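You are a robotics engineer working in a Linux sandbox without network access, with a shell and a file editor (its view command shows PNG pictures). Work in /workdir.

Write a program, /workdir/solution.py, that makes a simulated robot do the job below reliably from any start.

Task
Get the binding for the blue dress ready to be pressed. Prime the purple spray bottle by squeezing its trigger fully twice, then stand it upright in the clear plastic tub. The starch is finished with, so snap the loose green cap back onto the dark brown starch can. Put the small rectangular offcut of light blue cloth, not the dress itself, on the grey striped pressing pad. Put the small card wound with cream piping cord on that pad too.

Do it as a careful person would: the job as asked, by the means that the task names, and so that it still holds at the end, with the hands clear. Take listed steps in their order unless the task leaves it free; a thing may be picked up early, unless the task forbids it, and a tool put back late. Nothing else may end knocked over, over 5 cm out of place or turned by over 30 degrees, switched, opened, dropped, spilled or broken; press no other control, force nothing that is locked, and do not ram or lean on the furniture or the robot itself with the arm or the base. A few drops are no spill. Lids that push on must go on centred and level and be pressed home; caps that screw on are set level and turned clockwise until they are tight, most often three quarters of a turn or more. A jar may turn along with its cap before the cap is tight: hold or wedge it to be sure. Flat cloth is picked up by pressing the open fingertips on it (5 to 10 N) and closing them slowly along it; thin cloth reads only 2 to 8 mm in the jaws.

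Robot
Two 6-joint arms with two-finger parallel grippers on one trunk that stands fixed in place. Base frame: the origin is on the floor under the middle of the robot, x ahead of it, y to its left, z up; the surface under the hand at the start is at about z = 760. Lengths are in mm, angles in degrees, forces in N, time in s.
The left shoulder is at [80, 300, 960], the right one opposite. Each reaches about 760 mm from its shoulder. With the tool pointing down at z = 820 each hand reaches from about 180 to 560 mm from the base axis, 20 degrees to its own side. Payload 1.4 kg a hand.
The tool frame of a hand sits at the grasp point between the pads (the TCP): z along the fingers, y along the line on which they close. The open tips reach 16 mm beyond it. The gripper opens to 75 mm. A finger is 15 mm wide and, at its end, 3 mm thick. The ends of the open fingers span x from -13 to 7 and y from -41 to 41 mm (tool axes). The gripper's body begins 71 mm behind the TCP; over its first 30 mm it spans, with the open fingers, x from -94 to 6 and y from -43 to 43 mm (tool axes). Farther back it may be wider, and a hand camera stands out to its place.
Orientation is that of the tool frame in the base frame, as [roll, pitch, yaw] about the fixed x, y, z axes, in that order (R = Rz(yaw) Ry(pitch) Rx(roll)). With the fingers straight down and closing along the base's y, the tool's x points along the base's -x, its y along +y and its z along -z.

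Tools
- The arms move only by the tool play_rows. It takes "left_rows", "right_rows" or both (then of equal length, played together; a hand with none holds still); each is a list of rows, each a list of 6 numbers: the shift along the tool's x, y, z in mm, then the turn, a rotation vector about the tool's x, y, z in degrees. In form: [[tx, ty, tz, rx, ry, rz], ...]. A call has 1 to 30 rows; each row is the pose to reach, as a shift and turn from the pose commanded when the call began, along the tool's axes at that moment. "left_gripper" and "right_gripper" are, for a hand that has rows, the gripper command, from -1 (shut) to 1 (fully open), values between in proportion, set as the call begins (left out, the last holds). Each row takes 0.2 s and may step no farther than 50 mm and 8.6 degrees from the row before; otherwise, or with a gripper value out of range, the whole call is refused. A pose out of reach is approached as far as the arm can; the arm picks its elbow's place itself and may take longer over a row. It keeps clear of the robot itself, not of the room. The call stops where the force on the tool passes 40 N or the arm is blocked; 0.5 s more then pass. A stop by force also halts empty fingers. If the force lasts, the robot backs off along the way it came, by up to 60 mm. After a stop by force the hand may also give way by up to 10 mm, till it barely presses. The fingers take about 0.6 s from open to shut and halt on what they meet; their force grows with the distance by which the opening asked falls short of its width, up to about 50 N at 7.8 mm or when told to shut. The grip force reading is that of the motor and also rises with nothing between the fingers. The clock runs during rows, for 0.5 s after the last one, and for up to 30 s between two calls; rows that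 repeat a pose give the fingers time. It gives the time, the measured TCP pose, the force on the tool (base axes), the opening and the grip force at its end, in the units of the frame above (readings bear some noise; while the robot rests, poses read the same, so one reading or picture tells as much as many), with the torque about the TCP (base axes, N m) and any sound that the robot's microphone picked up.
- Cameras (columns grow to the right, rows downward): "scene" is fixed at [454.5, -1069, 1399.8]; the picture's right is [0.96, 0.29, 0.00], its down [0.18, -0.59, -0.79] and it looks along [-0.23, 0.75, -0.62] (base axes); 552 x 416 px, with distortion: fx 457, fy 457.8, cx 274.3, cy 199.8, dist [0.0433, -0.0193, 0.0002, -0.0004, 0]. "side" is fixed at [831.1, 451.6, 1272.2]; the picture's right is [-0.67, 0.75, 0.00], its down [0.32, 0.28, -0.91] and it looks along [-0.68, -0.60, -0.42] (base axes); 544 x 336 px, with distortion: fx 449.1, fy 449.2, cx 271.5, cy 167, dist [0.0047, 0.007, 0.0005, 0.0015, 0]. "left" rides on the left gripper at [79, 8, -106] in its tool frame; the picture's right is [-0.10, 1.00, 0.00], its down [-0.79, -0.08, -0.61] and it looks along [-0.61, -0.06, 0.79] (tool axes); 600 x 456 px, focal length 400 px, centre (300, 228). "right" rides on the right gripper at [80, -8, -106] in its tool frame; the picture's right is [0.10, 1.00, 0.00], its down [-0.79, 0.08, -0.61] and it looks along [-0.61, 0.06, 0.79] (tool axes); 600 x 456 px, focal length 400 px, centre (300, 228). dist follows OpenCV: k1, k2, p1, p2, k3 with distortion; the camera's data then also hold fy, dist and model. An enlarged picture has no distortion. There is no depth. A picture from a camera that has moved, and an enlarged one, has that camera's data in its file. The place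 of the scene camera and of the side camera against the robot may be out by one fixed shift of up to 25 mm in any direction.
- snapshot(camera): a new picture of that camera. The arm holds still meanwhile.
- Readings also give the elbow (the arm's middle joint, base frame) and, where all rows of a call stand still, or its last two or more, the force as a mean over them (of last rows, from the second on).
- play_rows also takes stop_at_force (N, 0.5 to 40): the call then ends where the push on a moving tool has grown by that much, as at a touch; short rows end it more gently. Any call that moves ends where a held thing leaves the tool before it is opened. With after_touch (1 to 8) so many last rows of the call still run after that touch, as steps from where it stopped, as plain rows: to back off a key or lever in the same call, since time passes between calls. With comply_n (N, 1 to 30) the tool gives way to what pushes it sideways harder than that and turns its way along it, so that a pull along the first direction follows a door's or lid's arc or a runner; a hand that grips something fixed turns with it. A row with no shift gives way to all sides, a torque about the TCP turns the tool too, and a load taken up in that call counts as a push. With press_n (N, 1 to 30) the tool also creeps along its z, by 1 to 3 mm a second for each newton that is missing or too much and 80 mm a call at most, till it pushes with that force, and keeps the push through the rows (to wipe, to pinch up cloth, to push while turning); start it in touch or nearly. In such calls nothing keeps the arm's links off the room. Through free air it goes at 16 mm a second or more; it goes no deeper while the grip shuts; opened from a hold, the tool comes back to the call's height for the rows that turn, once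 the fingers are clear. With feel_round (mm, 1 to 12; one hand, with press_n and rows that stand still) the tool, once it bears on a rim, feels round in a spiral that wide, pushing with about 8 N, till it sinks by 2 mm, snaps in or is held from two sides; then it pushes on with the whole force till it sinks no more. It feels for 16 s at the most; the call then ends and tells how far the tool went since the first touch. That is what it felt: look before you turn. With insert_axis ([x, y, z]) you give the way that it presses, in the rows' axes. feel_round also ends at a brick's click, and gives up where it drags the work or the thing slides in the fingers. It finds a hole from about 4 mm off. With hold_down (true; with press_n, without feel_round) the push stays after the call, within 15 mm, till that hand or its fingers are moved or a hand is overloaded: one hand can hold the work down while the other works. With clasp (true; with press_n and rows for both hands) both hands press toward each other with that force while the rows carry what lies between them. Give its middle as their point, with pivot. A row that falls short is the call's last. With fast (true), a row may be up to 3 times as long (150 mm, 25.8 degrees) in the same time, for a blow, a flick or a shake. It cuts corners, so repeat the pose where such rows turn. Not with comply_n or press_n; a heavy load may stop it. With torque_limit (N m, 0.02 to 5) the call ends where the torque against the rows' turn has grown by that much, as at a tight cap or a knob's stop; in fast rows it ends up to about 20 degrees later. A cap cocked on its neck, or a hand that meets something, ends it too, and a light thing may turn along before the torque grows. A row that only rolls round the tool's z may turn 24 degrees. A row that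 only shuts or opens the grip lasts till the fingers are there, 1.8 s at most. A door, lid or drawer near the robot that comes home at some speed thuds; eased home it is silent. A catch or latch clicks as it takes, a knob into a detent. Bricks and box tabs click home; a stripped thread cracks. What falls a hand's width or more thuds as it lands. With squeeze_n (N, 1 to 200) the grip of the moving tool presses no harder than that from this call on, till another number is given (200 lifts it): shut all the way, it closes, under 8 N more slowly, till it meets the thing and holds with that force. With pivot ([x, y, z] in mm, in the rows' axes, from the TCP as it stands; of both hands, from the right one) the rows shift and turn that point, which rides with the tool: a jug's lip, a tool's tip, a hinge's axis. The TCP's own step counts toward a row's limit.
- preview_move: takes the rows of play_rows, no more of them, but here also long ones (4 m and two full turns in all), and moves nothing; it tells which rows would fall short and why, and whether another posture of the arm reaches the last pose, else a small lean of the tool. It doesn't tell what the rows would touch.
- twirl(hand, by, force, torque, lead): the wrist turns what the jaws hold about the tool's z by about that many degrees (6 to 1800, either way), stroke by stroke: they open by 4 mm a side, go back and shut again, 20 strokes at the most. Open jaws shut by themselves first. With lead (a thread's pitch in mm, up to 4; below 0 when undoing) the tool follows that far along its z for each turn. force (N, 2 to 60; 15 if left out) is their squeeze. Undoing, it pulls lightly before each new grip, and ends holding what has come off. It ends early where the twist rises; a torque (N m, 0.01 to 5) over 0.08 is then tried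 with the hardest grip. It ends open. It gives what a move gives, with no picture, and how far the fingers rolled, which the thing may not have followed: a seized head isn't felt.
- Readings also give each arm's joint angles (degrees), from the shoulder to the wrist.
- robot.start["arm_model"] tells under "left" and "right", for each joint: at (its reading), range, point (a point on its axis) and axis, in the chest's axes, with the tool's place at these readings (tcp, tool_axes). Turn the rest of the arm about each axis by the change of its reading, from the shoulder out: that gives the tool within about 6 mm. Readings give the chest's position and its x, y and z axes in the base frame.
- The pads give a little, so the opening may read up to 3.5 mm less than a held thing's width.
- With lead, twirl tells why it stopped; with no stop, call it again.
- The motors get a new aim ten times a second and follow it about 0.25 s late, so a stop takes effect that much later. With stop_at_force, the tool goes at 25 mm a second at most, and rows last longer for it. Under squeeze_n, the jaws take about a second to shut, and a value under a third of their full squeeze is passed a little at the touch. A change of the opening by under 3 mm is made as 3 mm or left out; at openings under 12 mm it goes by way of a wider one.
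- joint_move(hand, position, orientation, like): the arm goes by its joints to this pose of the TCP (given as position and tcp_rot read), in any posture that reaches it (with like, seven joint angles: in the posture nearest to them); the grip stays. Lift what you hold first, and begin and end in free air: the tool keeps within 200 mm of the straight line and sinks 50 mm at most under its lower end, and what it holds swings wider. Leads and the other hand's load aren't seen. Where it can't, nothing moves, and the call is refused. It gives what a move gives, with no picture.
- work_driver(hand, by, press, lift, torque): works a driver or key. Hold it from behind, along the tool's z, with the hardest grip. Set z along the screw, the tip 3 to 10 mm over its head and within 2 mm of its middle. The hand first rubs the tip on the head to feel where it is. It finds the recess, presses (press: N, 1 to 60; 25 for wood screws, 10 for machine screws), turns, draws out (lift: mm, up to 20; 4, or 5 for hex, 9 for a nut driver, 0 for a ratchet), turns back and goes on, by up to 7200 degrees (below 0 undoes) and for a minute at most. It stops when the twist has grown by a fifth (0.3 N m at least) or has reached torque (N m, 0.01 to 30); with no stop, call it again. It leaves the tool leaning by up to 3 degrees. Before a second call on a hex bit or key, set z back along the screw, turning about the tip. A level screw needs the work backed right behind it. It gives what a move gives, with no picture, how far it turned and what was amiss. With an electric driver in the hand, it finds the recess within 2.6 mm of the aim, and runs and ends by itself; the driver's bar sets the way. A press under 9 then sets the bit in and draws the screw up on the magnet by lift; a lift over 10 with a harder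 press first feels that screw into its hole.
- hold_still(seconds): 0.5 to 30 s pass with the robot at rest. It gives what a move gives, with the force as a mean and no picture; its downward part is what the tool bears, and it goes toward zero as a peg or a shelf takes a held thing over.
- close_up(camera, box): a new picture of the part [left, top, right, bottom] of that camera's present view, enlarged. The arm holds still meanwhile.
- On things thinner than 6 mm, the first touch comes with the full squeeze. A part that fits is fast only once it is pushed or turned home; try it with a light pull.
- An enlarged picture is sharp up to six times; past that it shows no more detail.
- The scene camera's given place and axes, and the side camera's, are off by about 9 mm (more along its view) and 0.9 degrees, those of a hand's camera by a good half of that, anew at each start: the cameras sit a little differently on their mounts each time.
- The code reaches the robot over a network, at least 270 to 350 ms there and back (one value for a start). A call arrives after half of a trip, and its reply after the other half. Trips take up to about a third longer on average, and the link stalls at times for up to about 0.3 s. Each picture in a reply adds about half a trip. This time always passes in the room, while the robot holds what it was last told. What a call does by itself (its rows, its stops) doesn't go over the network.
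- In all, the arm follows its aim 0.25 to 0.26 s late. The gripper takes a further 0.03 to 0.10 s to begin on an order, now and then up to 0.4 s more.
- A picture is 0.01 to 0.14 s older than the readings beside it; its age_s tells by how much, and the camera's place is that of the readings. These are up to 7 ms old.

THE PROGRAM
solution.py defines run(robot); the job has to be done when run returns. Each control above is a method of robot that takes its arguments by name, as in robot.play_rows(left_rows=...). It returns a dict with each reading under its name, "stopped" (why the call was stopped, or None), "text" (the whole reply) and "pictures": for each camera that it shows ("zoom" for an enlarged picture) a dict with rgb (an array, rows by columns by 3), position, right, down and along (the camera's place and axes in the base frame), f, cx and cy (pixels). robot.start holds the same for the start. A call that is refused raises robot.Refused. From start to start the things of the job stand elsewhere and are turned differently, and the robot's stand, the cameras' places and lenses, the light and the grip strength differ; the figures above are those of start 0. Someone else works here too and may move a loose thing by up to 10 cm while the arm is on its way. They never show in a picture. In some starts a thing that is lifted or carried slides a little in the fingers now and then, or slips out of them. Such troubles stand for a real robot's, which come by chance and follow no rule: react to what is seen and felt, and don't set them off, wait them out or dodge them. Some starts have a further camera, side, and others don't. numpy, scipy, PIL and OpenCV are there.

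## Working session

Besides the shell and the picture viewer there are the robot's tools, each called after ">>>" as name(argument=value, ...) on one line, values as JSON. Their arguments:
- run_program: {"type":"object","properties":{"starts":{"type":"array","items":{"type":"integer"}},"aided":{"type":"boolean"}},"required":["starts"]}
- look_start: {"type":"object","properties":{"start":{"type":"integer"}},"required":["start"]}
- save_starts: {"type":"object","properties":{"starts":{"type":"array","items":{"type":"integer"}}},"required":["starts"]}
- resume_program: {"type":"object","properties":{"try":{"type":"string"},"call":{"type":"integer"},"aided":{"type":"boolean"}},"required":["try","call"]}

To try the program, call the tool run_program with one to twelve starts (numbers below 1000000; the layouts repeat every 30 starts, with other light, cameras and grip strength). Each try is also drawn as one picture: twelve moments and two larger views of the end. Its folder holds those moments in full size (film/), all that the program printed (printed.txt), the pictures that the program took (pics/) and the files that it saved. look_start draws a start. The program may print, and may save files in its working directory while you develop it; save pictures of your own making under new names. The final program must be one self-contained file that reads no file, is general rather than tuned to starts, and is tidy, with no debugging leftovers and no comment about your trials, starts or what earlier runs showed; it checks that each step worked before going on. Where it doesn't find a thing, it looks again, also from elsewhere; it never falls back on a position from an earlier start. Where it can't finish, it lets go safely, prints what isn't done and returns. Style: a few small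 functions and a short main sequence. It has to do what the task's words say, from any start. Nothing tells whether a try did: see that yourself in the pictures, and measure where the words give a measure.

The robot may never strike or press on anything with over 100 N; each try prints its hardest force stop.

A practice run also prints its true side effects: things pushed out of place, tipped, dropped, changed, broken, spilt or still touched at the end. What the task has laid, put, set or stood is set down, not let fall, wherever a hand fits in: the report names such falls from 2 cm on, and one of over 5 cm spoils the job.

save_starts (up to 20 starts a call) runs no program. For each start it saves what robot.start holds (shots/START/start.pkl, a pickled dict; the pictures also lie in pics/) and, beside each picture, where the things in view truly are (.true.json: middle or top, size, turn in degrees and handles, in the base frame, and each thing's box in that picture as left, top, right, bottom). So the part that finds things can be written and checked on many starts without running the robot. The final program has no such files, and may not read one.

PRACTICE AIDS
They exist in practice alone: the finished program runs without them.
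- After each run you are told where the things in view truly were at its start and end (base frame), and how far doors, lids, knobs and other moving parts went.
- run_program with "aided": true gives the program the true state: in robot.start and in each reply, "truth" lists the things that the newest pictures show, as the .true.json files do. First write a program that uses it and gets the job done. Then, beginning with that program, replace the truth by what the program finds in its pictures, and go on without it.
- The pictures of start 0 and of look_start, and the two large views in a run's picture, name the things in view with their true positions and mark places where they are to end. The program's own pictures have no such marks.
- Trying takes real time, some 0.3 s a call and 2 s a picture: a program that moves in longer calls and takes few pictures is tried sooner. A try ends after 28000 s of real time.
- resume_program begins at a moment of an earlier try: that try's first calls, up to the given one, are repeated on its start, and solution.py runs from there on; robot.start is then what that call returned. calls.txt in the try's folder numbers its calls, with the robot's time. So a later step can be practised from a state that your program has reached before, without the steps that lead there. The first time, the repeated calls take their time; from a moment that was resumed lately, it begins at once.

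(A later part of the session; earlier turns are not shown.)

>>> run_program(starts=[0,9,13,20,24,27,33,36], aided=true)

```text
start 0: the program ran to its end; ended at 64 s after 29 calls; force stops 0; side effects: none; picture: runs/009_start0/film.png
truly, at the start (base frame, mm): small spray bottle middle [378.0, -247.0, 861.0], turned 22.0 degrees; small spray bottle trigger middle [350.0, -258.0, 918.0], turned to -0.0 degrees (shut 0.0, open 20.0); notions tub top [453.0, -127.0, 764.0], turned -49.0 degrees; starch can middle [223.0, -211.0, 823.0], turned 21.0 degrees; blue offcut middle [355.0, -501.0, 761.0], its own corners [[251.0, -482.0, 761.0], [372.0, -596.0, 767.0], [451.0, -527.0, 760.0], [330.0, -411.0, 760.0]], 100% lying open; pressing pad top [122.0, -560.0, 781.0], turned -45.0 degrees; card of piping cord middle [250.0, -399.0, 775.0], turned 129.0 degrees; spray button middle [223.0, -211.0, 891.0], slid to -0.0 (shut 0.0, open 2.0); starch can cap middle [304.0, -177.0, 777.0], turned -135.0 degrees; notions tub middle [453.0, -127.0, 785.0], turned -45.0 degrees; pressing pad middle [122.0, -560.0, 772.0], turned -45.0 degrees; marker pen middle [636.0, 142.0, 769.0], turned -135.0 degrees
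truly, at the end (base frame, mm): small spray bottle middle [378.0, -247.0, 861.0], turned 22.0 degrees; small spray bottle trigger middle [350.0, -258.0, 918.0], turned to -0.0 degrees (shut 0.0, open 20.0); notions tub top [453.0, -127.0, 764.0], turned -49.0 degrees; starch can middle [223.0, -211.0, 823.0], turned 21.0 degrees; blue offcut middle [355.0, -501.0, 761.0], its own corners [[251.0, -482.0, 761.0], [372.0, -596.0, 767.0], [451.0, -527.0, 760.0], [330.0, -411.0, 760.0]], 100% lying open; pressing pad top [122.0, -560.0, 781.0], turned -45.0 degrees; card of piping cord middle [250.0, -399.0, 775.0], turned 129.0 degrees; pressing pad middle [122.0, -560.0, 772.0], turned -45.0 degrees; spray button middle [223.0, -211.0, 891.0], slid to -0.0 (shut 0.0, open 2.0); starch can cap middle [304.0, -177.0, 777.0], turned -135.0 degrees; sewing machine plug middle [106.0, -813.0, 809.0], turned -135.0 degrees
truly, parts that move: small spray bottle trigger turns from 0 (shut) to 20 (open) degrees: -0 at the start, -0 to -0 on the way, -0 at the end; spray button slides from 0 (shut) to 2 (open) mm: -0 at the start, -0 to -0 on the way, -0 at the end

start 9: the program ran to its end; ended at 74 s after 30 calls; force stops 0; side effects: none; picture: runs/009_start9/film.png
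truly, at the start (base frame, mm): small spray bottle middle [512.0, 62.0, 861.0], turned 142.0 degrees; small spray bottle trigger middle [536.0, 44.0, 918.0], turned to -0.0 degrees (shut 0.0, open 20.0); notions tub top [460.0, 280.0, 764.0], turned -4.0 degrees; starch can middle [383.0, 58.0, 823.0], turned -88.0 degrees; blue offcut middle [655.0, -54.0, 761.0], its own corners [[568.0, -114.0, 761.0], [735.0, -109.0, 767.0], [741.0, -4.0, 760.0], [574.0, -7.0, 760.0]], 100% lying open; pressing pad top [533.0, -260.0, 781.0], turned 0.0 degrees; card of piping cord middle [450.0, -50.0, 775.0], turned 11.0 degrees; spray button middle [383.0, 58.0, 891.0], slid to -0.0 (shut 0.0, open 2.0); starch can cap middle [390.0, 140.0, 777.0], turned -90.0 degrees; notions tub middle [460.0, 280.0, 785.0], turned 0.0 degrees; pressing pad middle [533.0, -260.0, 772.0], turned 0.0 degrees
truly, at the end (base frame, mm): small spray bottle middle [512.0, 62.0, 861.0], turned 142.0 degrees; small spray bottle trigger middle [536.0, 44.0, 918.0], turned to -0.0 degrees (shut 0.0, open 20.0); notions tub top [460.0, 280.0, 764.0], turned -4.0 degrees; starch can middle [383.0, 58.0, 823.0], turned -88.0 degrees; blue offcut middle [655.0, -54.0, 761.0], its own corners [[568.0, -114.0, 761.0], [735.0, -109.0, 767.0], [741.0, -4.0, 760.0], [574.0, -7.0, 760.0]], 100% lying open; pressing pad top [533.0, -260.0, 781.0], turned 0.0 degrees; card of piping cord middle [450.0, -50.0, 775.0], turned 11.0 degrees; pressing pad middle [533.0, -260.0, 772.0], turned 0.0 degrees; spray button middle [383.0, 58.0, 891.0], slid to -0.0 (shut 0.0, open 2.0); starch can cap middle [390.0, 140.0, 777.0], turned -90.0 degrees; notions tub middle [460.0, 280.0, 785.0], turned 0.0 degrees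; sewing machine plug middle [700.0, -450.0, 809.0], turned -90.0 degrees
truly, parts that move: small spray bottle trigger turns from 0 (shut) to 20 (open) degrees: -0 at the start, -0 to -0 on the way, -0 at the end; spray button slides from 0 (shut) to 2 (open) mm: -0 at the start, -0 to -0 on the way, -0 at the end

start 13: the program ran to its end; ended at 67 s after 30 calls; force stops 0; side effects: none; picture: runs/009_start13/film.png
truly, at the start (base frame, mm): small spray bottle middle [477.0, -59.0, 861.0], turned 91.0 degrees; small spray bottle trigger middle [478.0, -89.0, 918.0], turned to -0.0 degrees (shut 0.0, open 20.0); notions tub top [460.0, 180.0, 764.0], turned -4.0 degrees; starch can middle [391.0, -41.0, 823.0], turned 152.0 degrees; blue offcut middle [655.0, -154.0, 761.0], its own corners [[568.0, -214.0, 761.0], [735.0, -209.0, 767.0], [741.0, -104.0, 760.0], [574.0, -107.0, 760.0]], 100% lying open; pressing pad top [533.0, -360.0, 781.0], turned 0.0 degrees; card of piping cord middle [389.0, -147.0, 775.0], turned -72.0 degrees; spray button middle [391.0, -41.0, 891.0], slid to -0.0 (shut 0.0, open 2.0); starch can cap middle [390.0, 40.0, 777.0], turned -90.0 degrees; notions tub middle [460.0, 180.0, 785.0], turned 0.0 degrees; pressing pad middle [533.0, -360.0, 772.0], turned 0.0 degrees
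truly, at the end (base frame, mm): small spray bottle middle [477.0, -59.0, 861.0], turned 91.0 degrees; small spray bottle trigger middle [478.0, -89.0, 918.0], turned to -0.0 degrees (shut 0.0, open 20.0); notions tub top [460.0, 180.0, 764.0], turned -4.0 degrees; starch can middle [391.0, -41.0, 823.0], turned 152.0 degrees; blue offcut middle [655.0, -154.0, 761.0], its own corners [[568.0, -214.0, 761.0], [735.0, -209.0, 767.0], [741.0, -104.0, 760.0], [574.0, -107.0, 760.0]], 100% lying open; pressing pad top [533.0, -360.0, 781.0], turned 0.0 degrees; card of piping cord middle [389.0, -147.0, 775.0], turned -72.0 degrees; spray button middle [391.0, -41.0, 891.0], slid to -0.0 (shut 0.0, open 2.0); pressing pad middle [533.0, -360.0, 772.0], turned 0.0 degrees; notions tub middle [460.0, 180.0, 785.0], turned 0.0 degrees; marker pen middle [400.0, 500.0, 769.0], turned -90.0 degrees; starch can cap middle [390.0, 40.0, 777.0], turned -90.0 degrees
truly, parts that move: small spray bottle trigger turns from 0 (shut) to 20 (open) degrees: -0 at the start, -0 to -0 on the way, -0 at the end; spray button slides from 0 (shut) to 2 (open) mm: -0 at the start, -0 to -0 on the way, -0 at the end

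start 20: the program ran to its end; ended at 77 s after 30 calls; force stops 0; side effects: none; picture: runs/009_start20/film.png
truly, at the start (base frame, mm): small spray bottle middle [495.0, 55.0, 861.0], turned 99.0 degrees; small spray bottle trigger middle [499.0, 25.0, 918.0], turned to -0.0 degrees (shut 0.0, open 20.0); notions tub top [460.0, 280.0, 764.0], turned -4.0 degrees; starch can middle [415.0, 44.0, 823.0], turned 71.0 degrees; blue offcut middle [655.0, -54.0, 761.0], its own corners [[568.0, -114.0, 761.0], [735.0, -109.0, 767.0], [741.0, -4.0, 760.0], [574.0, -7.0, 760.0]], 100% lying open; pressing pad top [533.0, -260.0, 781.0], turned 0.0 degrees; card of piping cord middle [422.0, -61.0, 775.0], turned 91.0 degrees; spray button middle [415.0, 44.0, 891.0], slid to -0.0 (shut 0.0, open 2.0); starch can cap middle [390.0, 140.0, 777.0], turned -90.0 degrees; notions tub middle [460.0, 280.0, 785.0], turned 0.0 degrees; pressing pad middle [533.0, -260.0, 772.0], turned 0.0 degrees
truly, at the end (base frame, mm): small spray bottle middle [495.0, 55.0, 861.0], turned 99.0 degrees; small spray bottle trigger middle [499.0, 25.0, 918.0], turned to -0.0 degrees (shut 0.0, open 20.0); notions tub top [460.0, 280.0, 764.0], turned -4.0 degrees; starch can middle [415.0, 44.0, 823.0], turned 71.0 degrees; blue offcut middle [655.0, -54.0, 761.0], its own corners [[568.0, -114.0, 761.0], [735.0, -109.0, 767.0], [741.0, -4.0, 760.0], [574.0, -7.0, 760.0]], 100% lying open; pressing pad top [533.0, -260.0, 781.0], turned 0.0 degrees; card of piping cord middle [422.0, -61.0, 775.0], turned 91.0 degrees; pressing pad middle [533.0, -260.0, 772.0], turned 0.0 degrees; spray button middle [415.0, 44.0, 891.0], slid to -0.0 (shut 0.0, open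 2.0); starch can cap middle [390.0, 140.0, 777.0], turned -90.0 degrees; notions tub middle [460.0, 280.0, 785.0], turned 0.0 degrees; sewing machine plug middle [700.0, -450.0, 809.0], turned -90.0 degrees
truly, parts that move: small spray bottle trigger turns from 0 (shut) to 20 (open) degrees: -0 at the start, -0 to -0 on the way, -0 at the end; spray button slides from 0 (shut) to 2 (open) mm: -0 at the start, -0 to -0 on the way, -0 at the end

start 24: the program ran to its end; ended at 73 s after 30 calls; force stops 0; side effects: none; picture: runs/009_start24/film.png
truly, at the start (base frame, mm): small spray bottle middle [481.0, 104.0, 861.0], turned -43.0 degrees; small spray bottle trigger middle [460.0, 125.0, 918.0], turned to -0.0 degrees (shut 0.0, open 20.0); notions tub top [410.0, 280.0, 764.0], turned -4.0 degrees; starch can middle [461.0, 1.0, 823.0], turned -1.0 degrees; blue offcut middle [605.0, -54.0, 761.0], its own corners [[518.0, -114.0, 761.0], [685.0, -109.0, 767.0], [691.0, -4.0, 760.0], [524.0, -7.0, 760.0]], 100% lying open; pressing pad top [483.0, -260.0, 781.0], turned 0.0 degrees; card of piping cord middle [311.0, -29.0, 775.0], turned -110.0 degrees; starch can cap middle [340.0, 140.0, 777.0], turned -90.0 degrees; spray button middle [461.0, 1.0, 891.0], slid to -0.0 (shut 0.0, open 2.0); notions tub middle [410.0, 280.0, 785.0], turned 0.0 degrees; pressing pad middle [483.0, -260.0, 772.0], turned 0.0 degrees
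truly, at the end (base frame, mm): small spray bottle middle [481.0, 104.0, 861.0], turned -43.0 degrees; small spray bottle trigger middle [460.0, 125.0, 918.0], turned to -0.0 degrees (shut 0.0, open 20.0); notions tub top [410.0, 280.0, 764.0], turned -4.0 degrees; starch can middle [461.0, 1.0, 823.0], turned -1.0 degrees; blue offcut middle [605.0, -54.0, 761.0], its own corners [[518.0, -114.0, 761.0], [685.0, -109.0, 767.0], [691.0, -4.0, 760.0], [524.0, -7.0, 760.0]], 100% lying open; pressing pad top [483.0, -260.0, 781.0], turned 0.0 degrees; card of piping cord middle [311.0, -29.0, 775.0], turned -110.0 degrees; pressing pad middle [483.0, -260.0, 772.0], turned 0.0 degrees; spray button middle [461.0, 1.0, 891.0], slid to -0.0 (shut 0.0, open 2.0); starch can cap middle [340.0, 140.0, 777.0], turned -90.0 degrees; notions tub middle [410.0, 280.0, 785.0], turned 0.0 degrees; sewing machine plug middle [650.0, -450.0, 809.0], turned -90.0 degrees; marker pen middle [350.0, 600.0, 769.0], turned -90.0 degrees
truly, parts that move: small spray bottle trigger turns from 0 (shut) to 20 (open) degrees: -0 at the start, -0 to -0 on the way, -0 at the end; spray button slides from 0 (shut) to 2 (open) mm: -0 at the start, -0 to -0 on the way, -0 at the end

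start 27: the program ran to its end; ended at 76 s after 30 calls; force stops 0; side effects: none; picture: runs/009_start27/film.png
truly, at the start (base frame, mm): small spray bottle middle [511.0, 36.0, 861.0], turned -5.0 degrees; small spray bottle trigger middle [481.0, 38.0, 918.0], turned to -0.0 degrees (shut 0.0, open 20.0); notions tub top [460.0, 230.0, 764.0], turned -4.0 degrees; starch can middle [394.0, -53.0, 823.0], turned -91.0 degrees; blue offcut middle [655.0, -104.0, 761.0], its own corners [[568.0, -164.0, 761.0], [735.0, -159.0, 767.0], [741.0, -54.0, 760.0], [574.0, -57.0, 760.0]], 100% lying open; pressing pad top [533.0, -310.0, 781.0], turned 0.0 degrees; card of piping cord middle [486.0, -34.0, 775.0], turned 180.0 degrees; spray button middle [394.0, -53.0, 891.0], slid to -0.0 (shut 0.0, open 2.0); marker pen middle [400.0, 550.0, 769.0], turned -90.0 degrees; starch can cap middle [390.0, 90.0, 777.0], turned -90.0 degrees; pressing pad middle [533.0, -310.0, 772.0], turned 0.0 degrees; notions tub middle [460.0, 230.0, 785.0], turned 0.0 degrees; purple clip jaw middle [400.0, 748.0, 772.0], turned to -0.0 degrees (shut 0.0, open 32.0); fabric clip middle [400.0, 747.0, 764.0], turned -90.0 degrees
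truly, at the end (base frame, mm): small spray bottle middle [511.0, 36.0, 861.0], turned -5.0 degrees; small spray bottle trigger middle [481.0, 38.0, 918.0], turned to -0.0 degrees (shut 0.0, open 20.0); notions tub top [460.0, 230.0, 764.0], turned -4.0 degrees; starch can middle [394.0, -53.0, 823.0], turned -91.0 degrees; blue offcut middle [655.0, -104.0, 761.0], its own corners [[568.0, -164.0, 761.0], [735.0, -159.0, 767.0], [741.0, -54.0, 760.0], [574.0, -57.0, 760.0]], 100% lying open; pressing pad top [533.0, -310.0, 781.0], turned 0.0 degrees; card of piping cord middle [486.0, -34.0, 775.0], turned 180.0 degrees; spray button middle [394.0, -53.0, 891.0], slid to -0.0 (shut 0.0, open 2.0); pressing pad middle [533.0, -310.0, 772.0], turned 0.0 degrees; notions tub middle [460.0, 230.0, 785.0], turned 0.0 degrees; starch can cap middle [390.0, 90.0, 777.0], turned -90.0 degrees; marker pen middle [400.0, 550.0, 769.0], turned -90.0 degrees; sewing machine plug middle [700.0, -500.0, 809.0], turned -90.0 degrees
truly, parts that move: small spray bottle trigger turns from 0 (shut) to 20 (open) degrees: -0 at the start, -0 to -0 on the way, -0 at the end; spray button slides from 0 (shut) to 2 (open) mm: -0 at the start, -0 to -0 on the way, -0 at the end; purple clip jaw turns from 0 (shut) to 32 (open) degrees: -0 at the start, -0 to -0 on the way, -0 at the end

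start 33: the program ran to its end; ended at 68 s after 30 calls; force stops 0; side effects: none; picture: runs/009_start33/film.png
truly, at the start (base frame, mm): small spray bottle middle [395.0, 80.0, 861.0], turned -165.0 degrees; small spray bottle trigger middle [424.0, 88.0, 918.0], turned to -0.0 degrees (shut 0.0, open 20.0); notions tub top [360.0, 230.0, 764.0], turned -4.0 degrees; starch can middle [264.0, -100.0, 823.0], turned -30.0 degrees; blue offcut middle [555.0, -104.0, 761.0], its own corners [[468.0, -164.0, 761.0], [635.0, -159.0, 767.0], [641.0, -54.0, 760.0], [474.0, -57.0, 760.0]], 100% lying open; pressing pad top [433.0, -310.0, 781.0], turned 0.0 degrees; card of piping cord middle [424.0, -101.0, 775.0], turned -110.0 degrees; spray button middle [264.0, -100.0, 891.0], slid to -0.0 (shut 0.0, open 2.0); marker pen middle [300.0, 550.0, 769.0], turned -90.0 degrees; pressing pad middle [433.0, -310.0, 772.0], turned 0.0 degrees; starch can cap middle [290.0, 90.0, 777.0], turned -90.0 degrees; notions tub middle [360.0, 230.0, 785.0], turned 0.0 degrees; sewing pin middle [510.0, 715.0, 761.0], turned 78.0 degrees
truly, at the end (base frame, mm): small spray bottle middle [395.0, 80.0, 861.0], turned -165.0 degrees; small spray bottle trigger middle [424.0, 88.0, 918.0], turned to -0.0 degrees (shut 0.0, open 20.0); notions tub top [360.0, 230.0, 764.0], turned -4.0 degrees; starch can middle [264.0, -100.0, 823.0], turned -30.0 degrees; blue offcut middle [555.0, -104.0, 761.0], its own corners [[468.0, -164.0, 761.0], [635.0, -159.0, 767.0], [641.0, -54.0, 760.0], [474.0, -57.0, 760.0]], 100% lying open; pressing pad top [433.0, -310.0, 781.0], turned 0.0 degrees; card of piping cord middle [424.0, -101.0, 775.0], turned -110.0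 degrees; spray button middle [264.0, -100.0, 891.0], slid to -0.0 (shut 0.0, open 2.0); pressing pad middle [433.0, -310.0, 772.0], turned 0.0 degrees; notions tub middle [360.0, 230.0, 785.0], turned 0.0 degrees; starch can cap middle [290.0, 90.0, 777.0], turned -90.0 degrees; marker pen middle [300.0, 550.0, 769.0], turned -90.0 degrees
truly, parts that move: small spray bottle trigger turns from 0 (shut) to 20 (open) degrees: -0 at the start, -0 to -0 on the way, -0 at the end; spray button slides from 0 (shut) to 2 (open) mm: -0 at the start, -0 to -0 on the way, -0 at the end

start 36: the program ran to its end; ended at 62 s after 29 calls; force stops 0; side effects: none; picture: runs/009_start36/film.png
truly, at the start (base frame, mm): small spray bottle middle [509.0, -27.0, 861.0], turned 178.0 degrees; small spray bottle trigger middle [539.0, -28.0, 918.0], turned to -0.0 degrees (shut 0.0, open 20.0); notions tub top [460.0, 180.0, 764.0], turned -4.0 degrees; starch can middle [365.0, -46.0, 823.0], turned -129.0 degrees; blue offcut middle [655.0, -154.0, 761.0], its own corners [[568.0, -214.0, 761.0], [735.0, -209.0, 767.0], [741.0, -104.0, 760.0], [574.0, -107.0, 760.0]], 100% lying open; pressing pad top [533.0, -360.0, 781.0], turned 0.0 degrees; card of piping cord middle [494.0, -134.0, 775.0], turned 104.0 degrees; spray button middle [365.0, -46.0, 891.0], slid to -0.0 (shut 0.0, open 2.0); starch can cap middle [390.0, 40.0, 777.0], turned -90.0 degrees; notions tub middle [460.0, 180.0, 785.0], turned 0.0 degrees; pressing pad middle [533.0, -360.0, 772.0], turned 0.0 degrees
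truly, at the end (base frame, mm): small spray bottle middle [509.0, -27.0, 861.0], turned 178.0 degrees; small spray bottle trigger middle [539.0, -28.0, 918.0], turned to -0.0 degrees (shut 0.0, open 20.0); notions tub top [460.0, 180.0, 764.0], turned -4.0 degrees; starch can middle [365.0, -46.0, 823.0], turned -129.0 degrees; blue offcut middle [655.0, -154.0, 761.0], its own corners [[568.0, -214.0, 761.0], [735.0, -209.0, 767.0], [741.0, -104.0, 760.0], [574.0, -107.0, 760.0]], 100% lying open; pressing pad top [533.0, -360.0, 781.0], turned 0.0 degrees; card of piping cord middle [494.0, -134.0, 775.0], turned 104.0 degrees; spray button middle [365.0, -46.0, 891.0], slid to -0.0 (shut 0.0, open 2.0); pressing pad middle [533.0, -360.0, 772.0], turned 0.0 degrees; notions tub middle [460.0, 180.0, 785.0], turned 0.0 degrees; marker pen middle [400.0, 500.0, 769.0], turned -90.0 degrees; starch can cap middle [390.0, 40.0, 777.0], turned -90.0 degrees
truly, parts that move: small spray bottle trigger turns from 0 (shut) to 20 (open) degrees: -0 at the start, -0 to -0 on the way, -0 at the end; spray button slides from 0 (shut) to 2 (open) mm: -0 at the start, -0 to -0 on the way, -0 at the end
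```

```bash
cd /workdir && ls . dev dev/src runs && wc -l dev/src/*.py && cat dev/src/10_geom.py dev/src/20_shapes.py
```

```text
.:
dev
pics
runs
shots
solution.py
start0
view

dev:
ba0.py
ba_005_start11.pkl
ba_005_start3.pkl
ba_005_start4.pkl
cal.pkl
common.py
fit0.py
kin.py
kin0.py
src
t1.py
t2.py
t3.py
t4.py
t5.py
x_survey.py

dev/src:
10_geom.py
20_shapes.py
30_kin.py
40_arm.py
50_plan.py
60_view.py

runs:
003_start0
004_start3
005_start11
005_start3
005_start4
006_start3
007_start4
008_start4
009_start0
009_start13
009_start20
009_start24
009_start27
009_start33
009_start36
009_start9
   85 dev/src/10_geom.py
   69 dev/src/20_shapes.py
   94 dev/src/30_kin.py
  143 dev/src/40_arm.py
  118 dev/src/50_plan.py
    8 dev/src/60_view.py
  517 total
"""Get the binding ready to be pressed: prime and stow the spray bottle, cap the starch can,
and put the offcut and the card of cord on the pressing pad.

Lengths are in mm, angles in degrees, poses are 4 x 4 matrices in the base frame.
"""
import itertools
import math

import cv2
import numpy as np
from scipy.optimize import least_squares
from scipy.spatial import ConvexHull
from scipy.spatial.distance import cdist
from scipy.spatial.transform import Rotation

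TABLE = 760.0
UP = np.array([0.0, 0.0, 1.0])


class Trouble(Exception):
    """A step did not work out; the text says why."""


# ---------------------------------------------------------------- geometry

def turn(axis, angle):
    c, s = math.cos(math.radians(angle)), math.sin(math.radians(angle))
    i, j = {"x": (1, 2), "y": (2, 0), "z": (0, 1)}[axis]
    pose = np.eye(4)
    pose[i, i], pose[i, j], pose[j, i], pose[j, j] = c, -s, s, c
    return pose


def shift(x=0.0, y=0.0, z=0.0):
    pose = np.eye(4)
    pose[:3, 3] = x, y, z
    return pose


def from_row(row):
    pose = shift(*row[:3])
    pose[:3, :3] = cv2.Rodrigues(np.radians(np.asarray(row[3:], float)))[0]
    return pose


def to_row(pose):
    return np.r_[pose[:3, 3], Rotation.from_matrix(pose[:3, :3]).as_rotvec(degrees=True)]


def inverse(pose):
    return np.linalg.inv(pose)


def apply(pose, points):
    return np.asarray(points, float) @ pose[:3, :3].T + pose[:3, 3]


def place(pose):
    return pose[:3, 3]


def heading(vector):
    return math.degrees(math.atan2(vector[1], vector[0]))


def lean(pose):
    """The angle between a pose's z axis and the vertical."""
    return math.degrees(math.acos(np.clip(pose[2, 2], -1, 1)))


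def length(vector):
    return np.linalg.norm(vector, axis=-1)


def wrap(angle, period=360):
    return (angle + period / 2) % period - period / 2


def between(start, end, step=12.0, angle=4.0):
    """Poses along the straight way from start to end, the end included."""
    row = to_row(inverse(start) @ end)
    count = max(1, math.ceil(max(length(row[:3]) / step, length(row[3:]) / angle)))
    return [start @ from_row(row * k / count) for k in range(1, count + 1)]


# ---------------------------------------------------------------- shapes of the things

def rings(*levels):
    """Points on level ellipses, each given as (height, radius) or (height, radius x, radius y)."""
    a = np.linspace(0, 2 * np.pi, 20, endpoint=False)
    return np.vstack([np.c_[r[0] * np.cos(a), r[-1] * np.sin(a), z + 0 * a] for z, *r in levels])


def slab(outline, width):
    """An outline in x and z, given a width in y."""
    return np.array([(x, y, z) for x, z in outline for y in (-width / 2, width / 2)], float)


def box(xs, ys, zs):
    return np.array(list(itertools.product(xs, ys, zs)), float)


def rounded(z, half_x, half_y, radius):
    """Points on a level rectangle with round corners."""
    a = np.radians([corner + k for corner in (0, 90, 180, 270) for k in (1, 30, 60, 89)])
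    return np.c_[np.sign(np.cos(a)) * (half_x - radius) + radius * np.cos(a),
                 np.sign(np.sin(a)) * (half_y - radius) + radius * np.sin(a), z + 0 * a]


class Part:
    """A convex piece of one colour."""

    def __init__(self, colour, points):
        self.colour, self.points = colour, points
        self.planes = np.unique(ConvexHull(points).equations.round(4), axis=0)
        self.low, self.high = points.min(0), points.max(0)

    def gap(self, points, radii):
        """The least distance to these spheres; below zero where they cut into the part."""
        rough = length(np.maximum(0, np.maximum(self.low - points, points - self.high))) - radii
        near = rough < 40
        if not near.any():
            return 40.0
        exact = (points[near] @ self.planes[:, :3].T + self.planes[:, 3]).max(1) - radii[near]
        return float(np.where(exact > 0, np.maximum(exact, rough[near]), exact).min())


# Each thing's origin is the middle of its foot. The bottle's nozzle points along its -x.
SHAPES = {
    "bottle": [Part("purple", rings((0, 28, 21), (5, 31, 23.5), (58, 31, 23.5), (75, 27, 21), (116, 13.5))),
               Part("purple", rings((116, 13.4), (140, 13.3))),
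               Part("orange", rings((140, 16.3), (159, 16.3))),
               Part("orange", rings((159, 10.5), (169, 10.5))),
               Part("white", slab([(-43.5, 180), (-43.5, 202), (23, 198), (17, 168), (-8, 170)], 22)),
               Part("white", slab([(23, 198), (32, 190), (40, 162), (35, 157), (17, 168)], 22)),
               Part("orange", box((-57.5, -43.5), (-8, 8), (183, 199))),
               Part("orange", slab([(-41, 179), (-30, 176), (-37.5, 154), (-46, 154)], 12)),
               Part("orange", slab([(-46, 154), (-37.5, 154), (-37.5, 133), (-43, 133)], 12))],
    "can": [Part("brown", rings((0, 26), (84, 26))),
            Part("green", rings((84, 26), (96, 26))),
            Part("metal", rings((96, 26), (108, 20), (112, 8))),
            Part("metal", rings((112, 8), (126, 6))),
            Part("white", rings((126, 5.5), (136, 5.5)))],
    "cap": [Part("green", rings((0, 22.5), (34, 22.5)))],
    "card": [Part("cream", np.vstack([box((-35, 35), (-24, 24), (14, 16)), box((-29, 29), (-30, 30), (11, 19)),
                                      box((-29, 29), (-20, 20), (3, 27)), box((-29, 29), (-7, 7), (0, 30))]))],
    "tub": [Part("clear", np.vstack([rounded(0, 58, 38, 10), rounded(50, 65, 45, 13)]))],
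    "pad": [Part("grey", box((-180, 180), (-145, 145), (0, 21)))],
}
OUTLINES = {name: Part(None, box(*zip(np.min([p.low for p in parts], 0), np.max([p.high for p in parts], 0))))
            for name, parts in SHAPES.items()}
CROSSBAR = Part("black", box((-60, 185), (-425, 425), (835, 895)))
```

```bash
cd /workdir && cat dev/src/30_kin.py dev/src/40_arm.py
```

```text
# ---------------------------------------------------------------- the arms' build

FINGERS_DOWN = np.diag([-1.0, 1.0, -1.0, 1.0])
JOINT_LOW = np.array([-120, -60, -64, -178, -88, -118.0])
JOINT_HIGH = np.array([120, 118, 85, -2, 88, 118.0])
JOINT_AXES = ("z", "y", "y", "y", "x", "z")
JOINT_SIGNS = (1, 1, 1, 1, -1, -1)
LINKS = ((20, 0, 0), (0, 0, 264), (245, 0, 60), (0, 0, -74), (0, 0, 0), (-44, 0, -166.3))
PARKED = np.array([0, -42, 24, -10, 0, 0.0])
FRICTION_LAG = np.array([0.25, 0.55, 0.35, 0.45, 0.35, 0.3])
FULL_OPENING = 75.0
FINGERTIP = 15.5
# A finger's sections: tool z, how far it extends towards -x, and its thickness.
FINGER = np.array([(15.5, -4.5, 2.5), (0, -18, 6), (-16, -32, 10), (-39, -56, 19), (-50, -76, 25),
                   (-56, -94, 28), (-72, -94, 28)])


def link_frames(base, joints):
    """The frame after each joint, and last the tool's."""
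    frames, frame = [], shift(*base)
    for axis, sign, angle, link in zip(JOINT_AXES, JOINT_SIGNS, joints, LINKS):
        frames.append(frame @ turn(axis, sign * angle))
        frame = frames[-1] @ shift(*link)
    return frames + [frame @ FINGERS_DOWN]


def solve_joints(base, tool, stretch=False):
    """The elbow-up joint angles for a tool pose, or None beyond the arm's length."""
    wrist = tool @ FINGERS_DOWN @ shift(44, 0, 166.3)
    x, y, z = place(wrist) - base
    swing = heading((x, y))
    m = turn("z", -swing) @ wrist
    pitch = math.atan2(m[0, 2], m[2, 2])
    out, up = math.hypot(x, y) - 20 + 74 * math.sin(pitch), z + 74 * math.cos(pitch)
    span, upper, fore = math.hypot(out, up), 264.0, math.hypot(245, 60)
    if not (stretch or 60 < span < upper + fore):
        return None
    span = min(span, upper + fore - 1e-6)
    shoulder = math.atan2(out, up) - math.acos((upper ** 2 + span ** 2 - fore ** 2) / (2 * upper * span))
    forearm = math.atan2(out - upper * math.sin(shoulder), up - upper * math.cos(shoulder)) - math.atan2(245, 60)
    return np.r_[swing, np.degrees([shoulder, forearm - shoulder, pitch - forearm,
                                    math.asin(np.clip(m[1, 2], -1, 1)), -math.atan2(m[1, 0], m[1, 1])])]


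def freedom(joints):
    """How far the nearest joint is from the end of its range."""
    return min((joints - JOINT_LOW).min(), (JOINT_HIGH - joints).min())


def sag(joints):
    """How far the hand's weight bends the joints beyond their readings."""
    return np.zeros(6)


def spheres(points, radius):
    points = np.atleast_2d(points)
    return np.c_[points, np.full(len(points), float(radius))]


def finger_spheres():
    found = []
    for z in (15, 11, 7, 3, -1, -6, -11, -17, -24, -32, -41, -51, -62):
        back, thick = (np.interp(-z, -FINGER[:, 0], FINGER[:, k]) for k in (1, 2))
        r = thick / 2
        found += [(x, r, z, r) for x in np.linspace(7 - r, back + 1.3 * r, 2 + int((7 - back) / (4 + r)))]
    return np.array(found)


FINGER_SPHERES = finger_spheres()
PALM_SPHERES = np.vstack([spheres(box((-83, -57, -31, -5), (-33, -11, 11, 33), (-80,)), 14),
                          spheres(box((-44,), (0,), (-105, -130, -160, -185)), 32), spheres((-82, 0, -100), 18)])
CAMERA_SPHERES = np.vstack([spheres(box(range(0, 80, 15), (0,), (-125,)), 12),
                            spheres(box((88,), (-8, 8), (-122,)), 18)])


def hand_spheres(opening):
    """Spheres (x, y, z, radius) that fill the hand, in the tool frame."""
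    finger = FINGER_SPHERES + (0, opening / 2, 0, 0)
    return np.vstack([finger, finger * (1, -1, 1, 1), PALM_SPHERES, CAMERA_SPHERES])


def moved(pose, balls):
    return np.c_[apply(pose, balls[:, :3]), balls[:, 3]]


def sphere_gap(these, those):
    return float((cdist(these[:, :3], those[:, :3]) - these[:, None, 3] - those[:, 3]).min())


def pointing(yaw, tilt, roll=0.0):
    """Fingers down, tilted away from the camera's side towards the heading yaw."""
    return turn("z", yaw) @ turn("y", -tilt) @ turn("x", roll) @ FINGERS_DOWN


# ---------------------------------------------------------------- moving an arm

class Arm:
    """One arm. Joint angles are those that the motors read; poses are where the hand truly is."""

    def __init__(self, robot, name):
        self.robot, self.name, self.reply = robot, name, robot.start
        self.side = 1 if name == "left" else -1
        self.base = np.array([60.0, 300.0 * self.side, 960.0])
        self.offsets = np.zeros(6)
        at, m = robot.start["arm_model"][name]["at"], -self.side
        self.command = self.read_pose([m * at[0], at[1], at[3] - 90, at[4] - 90, m * (at[5] - 90), m * at[6]])
        self.command_known = False
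        self.given_mount = inverse(self.command) @ camera_pose(robot.start["pictures"][name])
        self.mount = self.given_mount
        self.load, self.hold = None, None
        self.bulks = {}

    def reading(self, what):
        return np.array(self.reply[f"{self.name}_{what}"], float)

    def read_pose(self, joints):
        return link_frames(self.base, joints)[-1]

    def frames(self, joints):
        return link_frames(self.base, joints + self.offsets + sag(joints))

    @property
    def joints(self):
        pose = shift(*self.reading("position"))
        pose[:3, :3] = Rotation.from_euler("xyz", self.reading("tcp_rot"), degrees=True).as_matrix()
        return solve_joints(self.base, pose, stretch=True)

    @property
    def tool(self):
        return self.frames(self.joints)[-1]

    @property
    def opening(self):
        return float(self.reading("grip_width"))

    def reach(self, tool, spare=3.0):
        """The joint angles for this pose, or None if it leaves a joint less than spare to its end."""
        joints = solve_joints(self.base, tool)
        if joints is None:
            return None
        joints = joints - self.offsets - sag(joints - self.offsets)
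        return joints if freedom(joints) >= spare else None

    def reach_all(self, tools, spare=3.0):
        path = []
        for tool in tools:
            path.append(self.reach(tool, spare))
            if path[-1] is None or np.abs(path[-1] - path[max(0, len(path) - 2)]).max() > 45:
                return None
        return path

    def body(self, joints, opening):
        """Spheres that fill the hand, the wrist, and the links up to the wrist."""
        f = self.frames(joints)
        shoulder, elbow, wrist = (place(frame) for frame in f[1:4])
        links = np.vstack([spheres([self.base - 45 * UP, shoulder], 48),
                           spheres(np.linspace(shoulder, elbow, 7), 38),
                           spheres(np.linspace(apply(f[2], (0, 0, 50)), apply(f[2], (195, 0, 60)), 6), 38)])
        motors = spheres([wrist, apply(f[3], (68, 0, -70))], 44)
        return moved(f[-1], hand_spheres(opening)), motors, links

    def bulk(self, parked):
        """A few spheres that cover the whole arm, parked or as it stands."""
        key = "parked" if parked else self.reply["clock"]
        if key not in self.bulks:
            hand, motors, links = self.body(PARKED if parked else self.joints, FULL_OPENING)
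            tips = hand[[0, len(FINGER_SPHERES)]] + (0, 0, 0, 20)
            self.bulks[key] = np.vstack([hand[hand[:, 3] > 9], tips, motors, links])
        return self.bulks[key]

    def play(self, commands, **options):
        """Send these commanded poses as the rows of one call."""
        rows = [to_row(inverse(self.command) @ pose).round(3).tolist() for pose in commands]
        self.reply = self.robot.play_rows(**{f"{self.name}_rows": rows}, **options)
        if self.reply["stopped"]:
            line = [p for a, b in zip([self.command] + commands, commands) for p in between(a, b, 0.5)]
            commands = [min(line, key=lambda pose: length(place(pose) - self.reading("position")))]
            self.command_known = False
        self.command = commands[-1]
        return not self.reply["stopped"]

    def resync(self):
        """In free air, command the present pose outright, so that rows start from a known one."""
        if self.command_known:
            return
        q, m = self.joints, -self.side
        pose = self.read_pose(q)
        try:
            self.reply = self.robot.joint_move(
                hand=self.name, position=place(pose).tolist(),
                orientation=Rotation.from_matrix(pose[:3, :3]).as_euler("xyz", degrees=True).tolist(),
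                like=[float(a) for a in (m * q[0], q[1], 0, q[2] + 90, q[3] + 90, m * q[4] + 90, m * q[5])])
            self.command, self.command_known = pose, not self.reply["stopped"]
        except self.robot.Refused:
            pass

    def follow(self, path, speed=200.0, **options):
        """Go through these joint angles, leading each joint by its friction; False if stopped."""
        path = np.array([self.joints] + list(path))
        poses = [self.read_pose(q) for q in path]
        steps = np.array([to_row(inverse(a) @ b) for a, b in zip(poses, poses[1:])])
        way = np.r_[0, np.cumsum(np.maximum(length(steps[:, :3]), 6 * length(steps[:, 3:])) + 1e-6)]
        count = math.ceil(way[-1] / (0.2 * speed)) + 2
        pace = np.minimum(1, np.minimum(np.arange(count) + 1, count - np.arange(count)) / 3)
        marks = np.r_[0, np.cumsum(pace)] / pace.sum() * way[-1]
        commands = []
        for mark in marks[1:]:
            q, behind = (np.array([np.interp(s, way, angles) for angles in path.T]) for s in (mark, mark - 8))
            pose = self.read_pose(q + FRICTION_LAG * np.tanh((q - behind) / 0.15))
            commands += between(commands[-1] if commands else self.command, pose, 48, 8.2)
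        return all(self.play(commands[k:k + 30], **options) for k in range(0, len(commands), 30))

    def slide(self, tool, speed=80.0, **options):
        """Go straight to this pose."""
        path = self.reach_all(between(self.tool, tool), spare=-1)
        if path is None:
            raise Trouble("the arm does not reach that far")
        return self.follow(path, speed, **options)

    def settle(self, tool, within=1.2, point=(0, 0, 0)):
        """Nudge the joints through their friction until that point of the tool is in its place."""
        goal, extra = self.reach(tool, spare=-1), np.zeros(6)
        if goal is None:
            raise Trouble("the arm does not reach that far")
        for _ in range(7):
            miss = goal - self.joints
            if length(apply(self.tool, point) - apply(tool, point)) < within and np.abs(miss).max() < 0.8:
                return
            self.play([self.read_pose(goal + 0.8 * FRICTION_LAG * np.tanh(miss / 0.1) + extra)])
            extra += 0.7 * (goal - self.joints)

    def set_grip(self, opening, squeeze=200):
        """Move the fingers and return the opening at which they stop."""
        self.play([self.command] * 2, squeeze_n=squeeze, **{f"{self.name}_gripper": 2 * opening / FULL_OPENING - 1})
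        return self.opening
```

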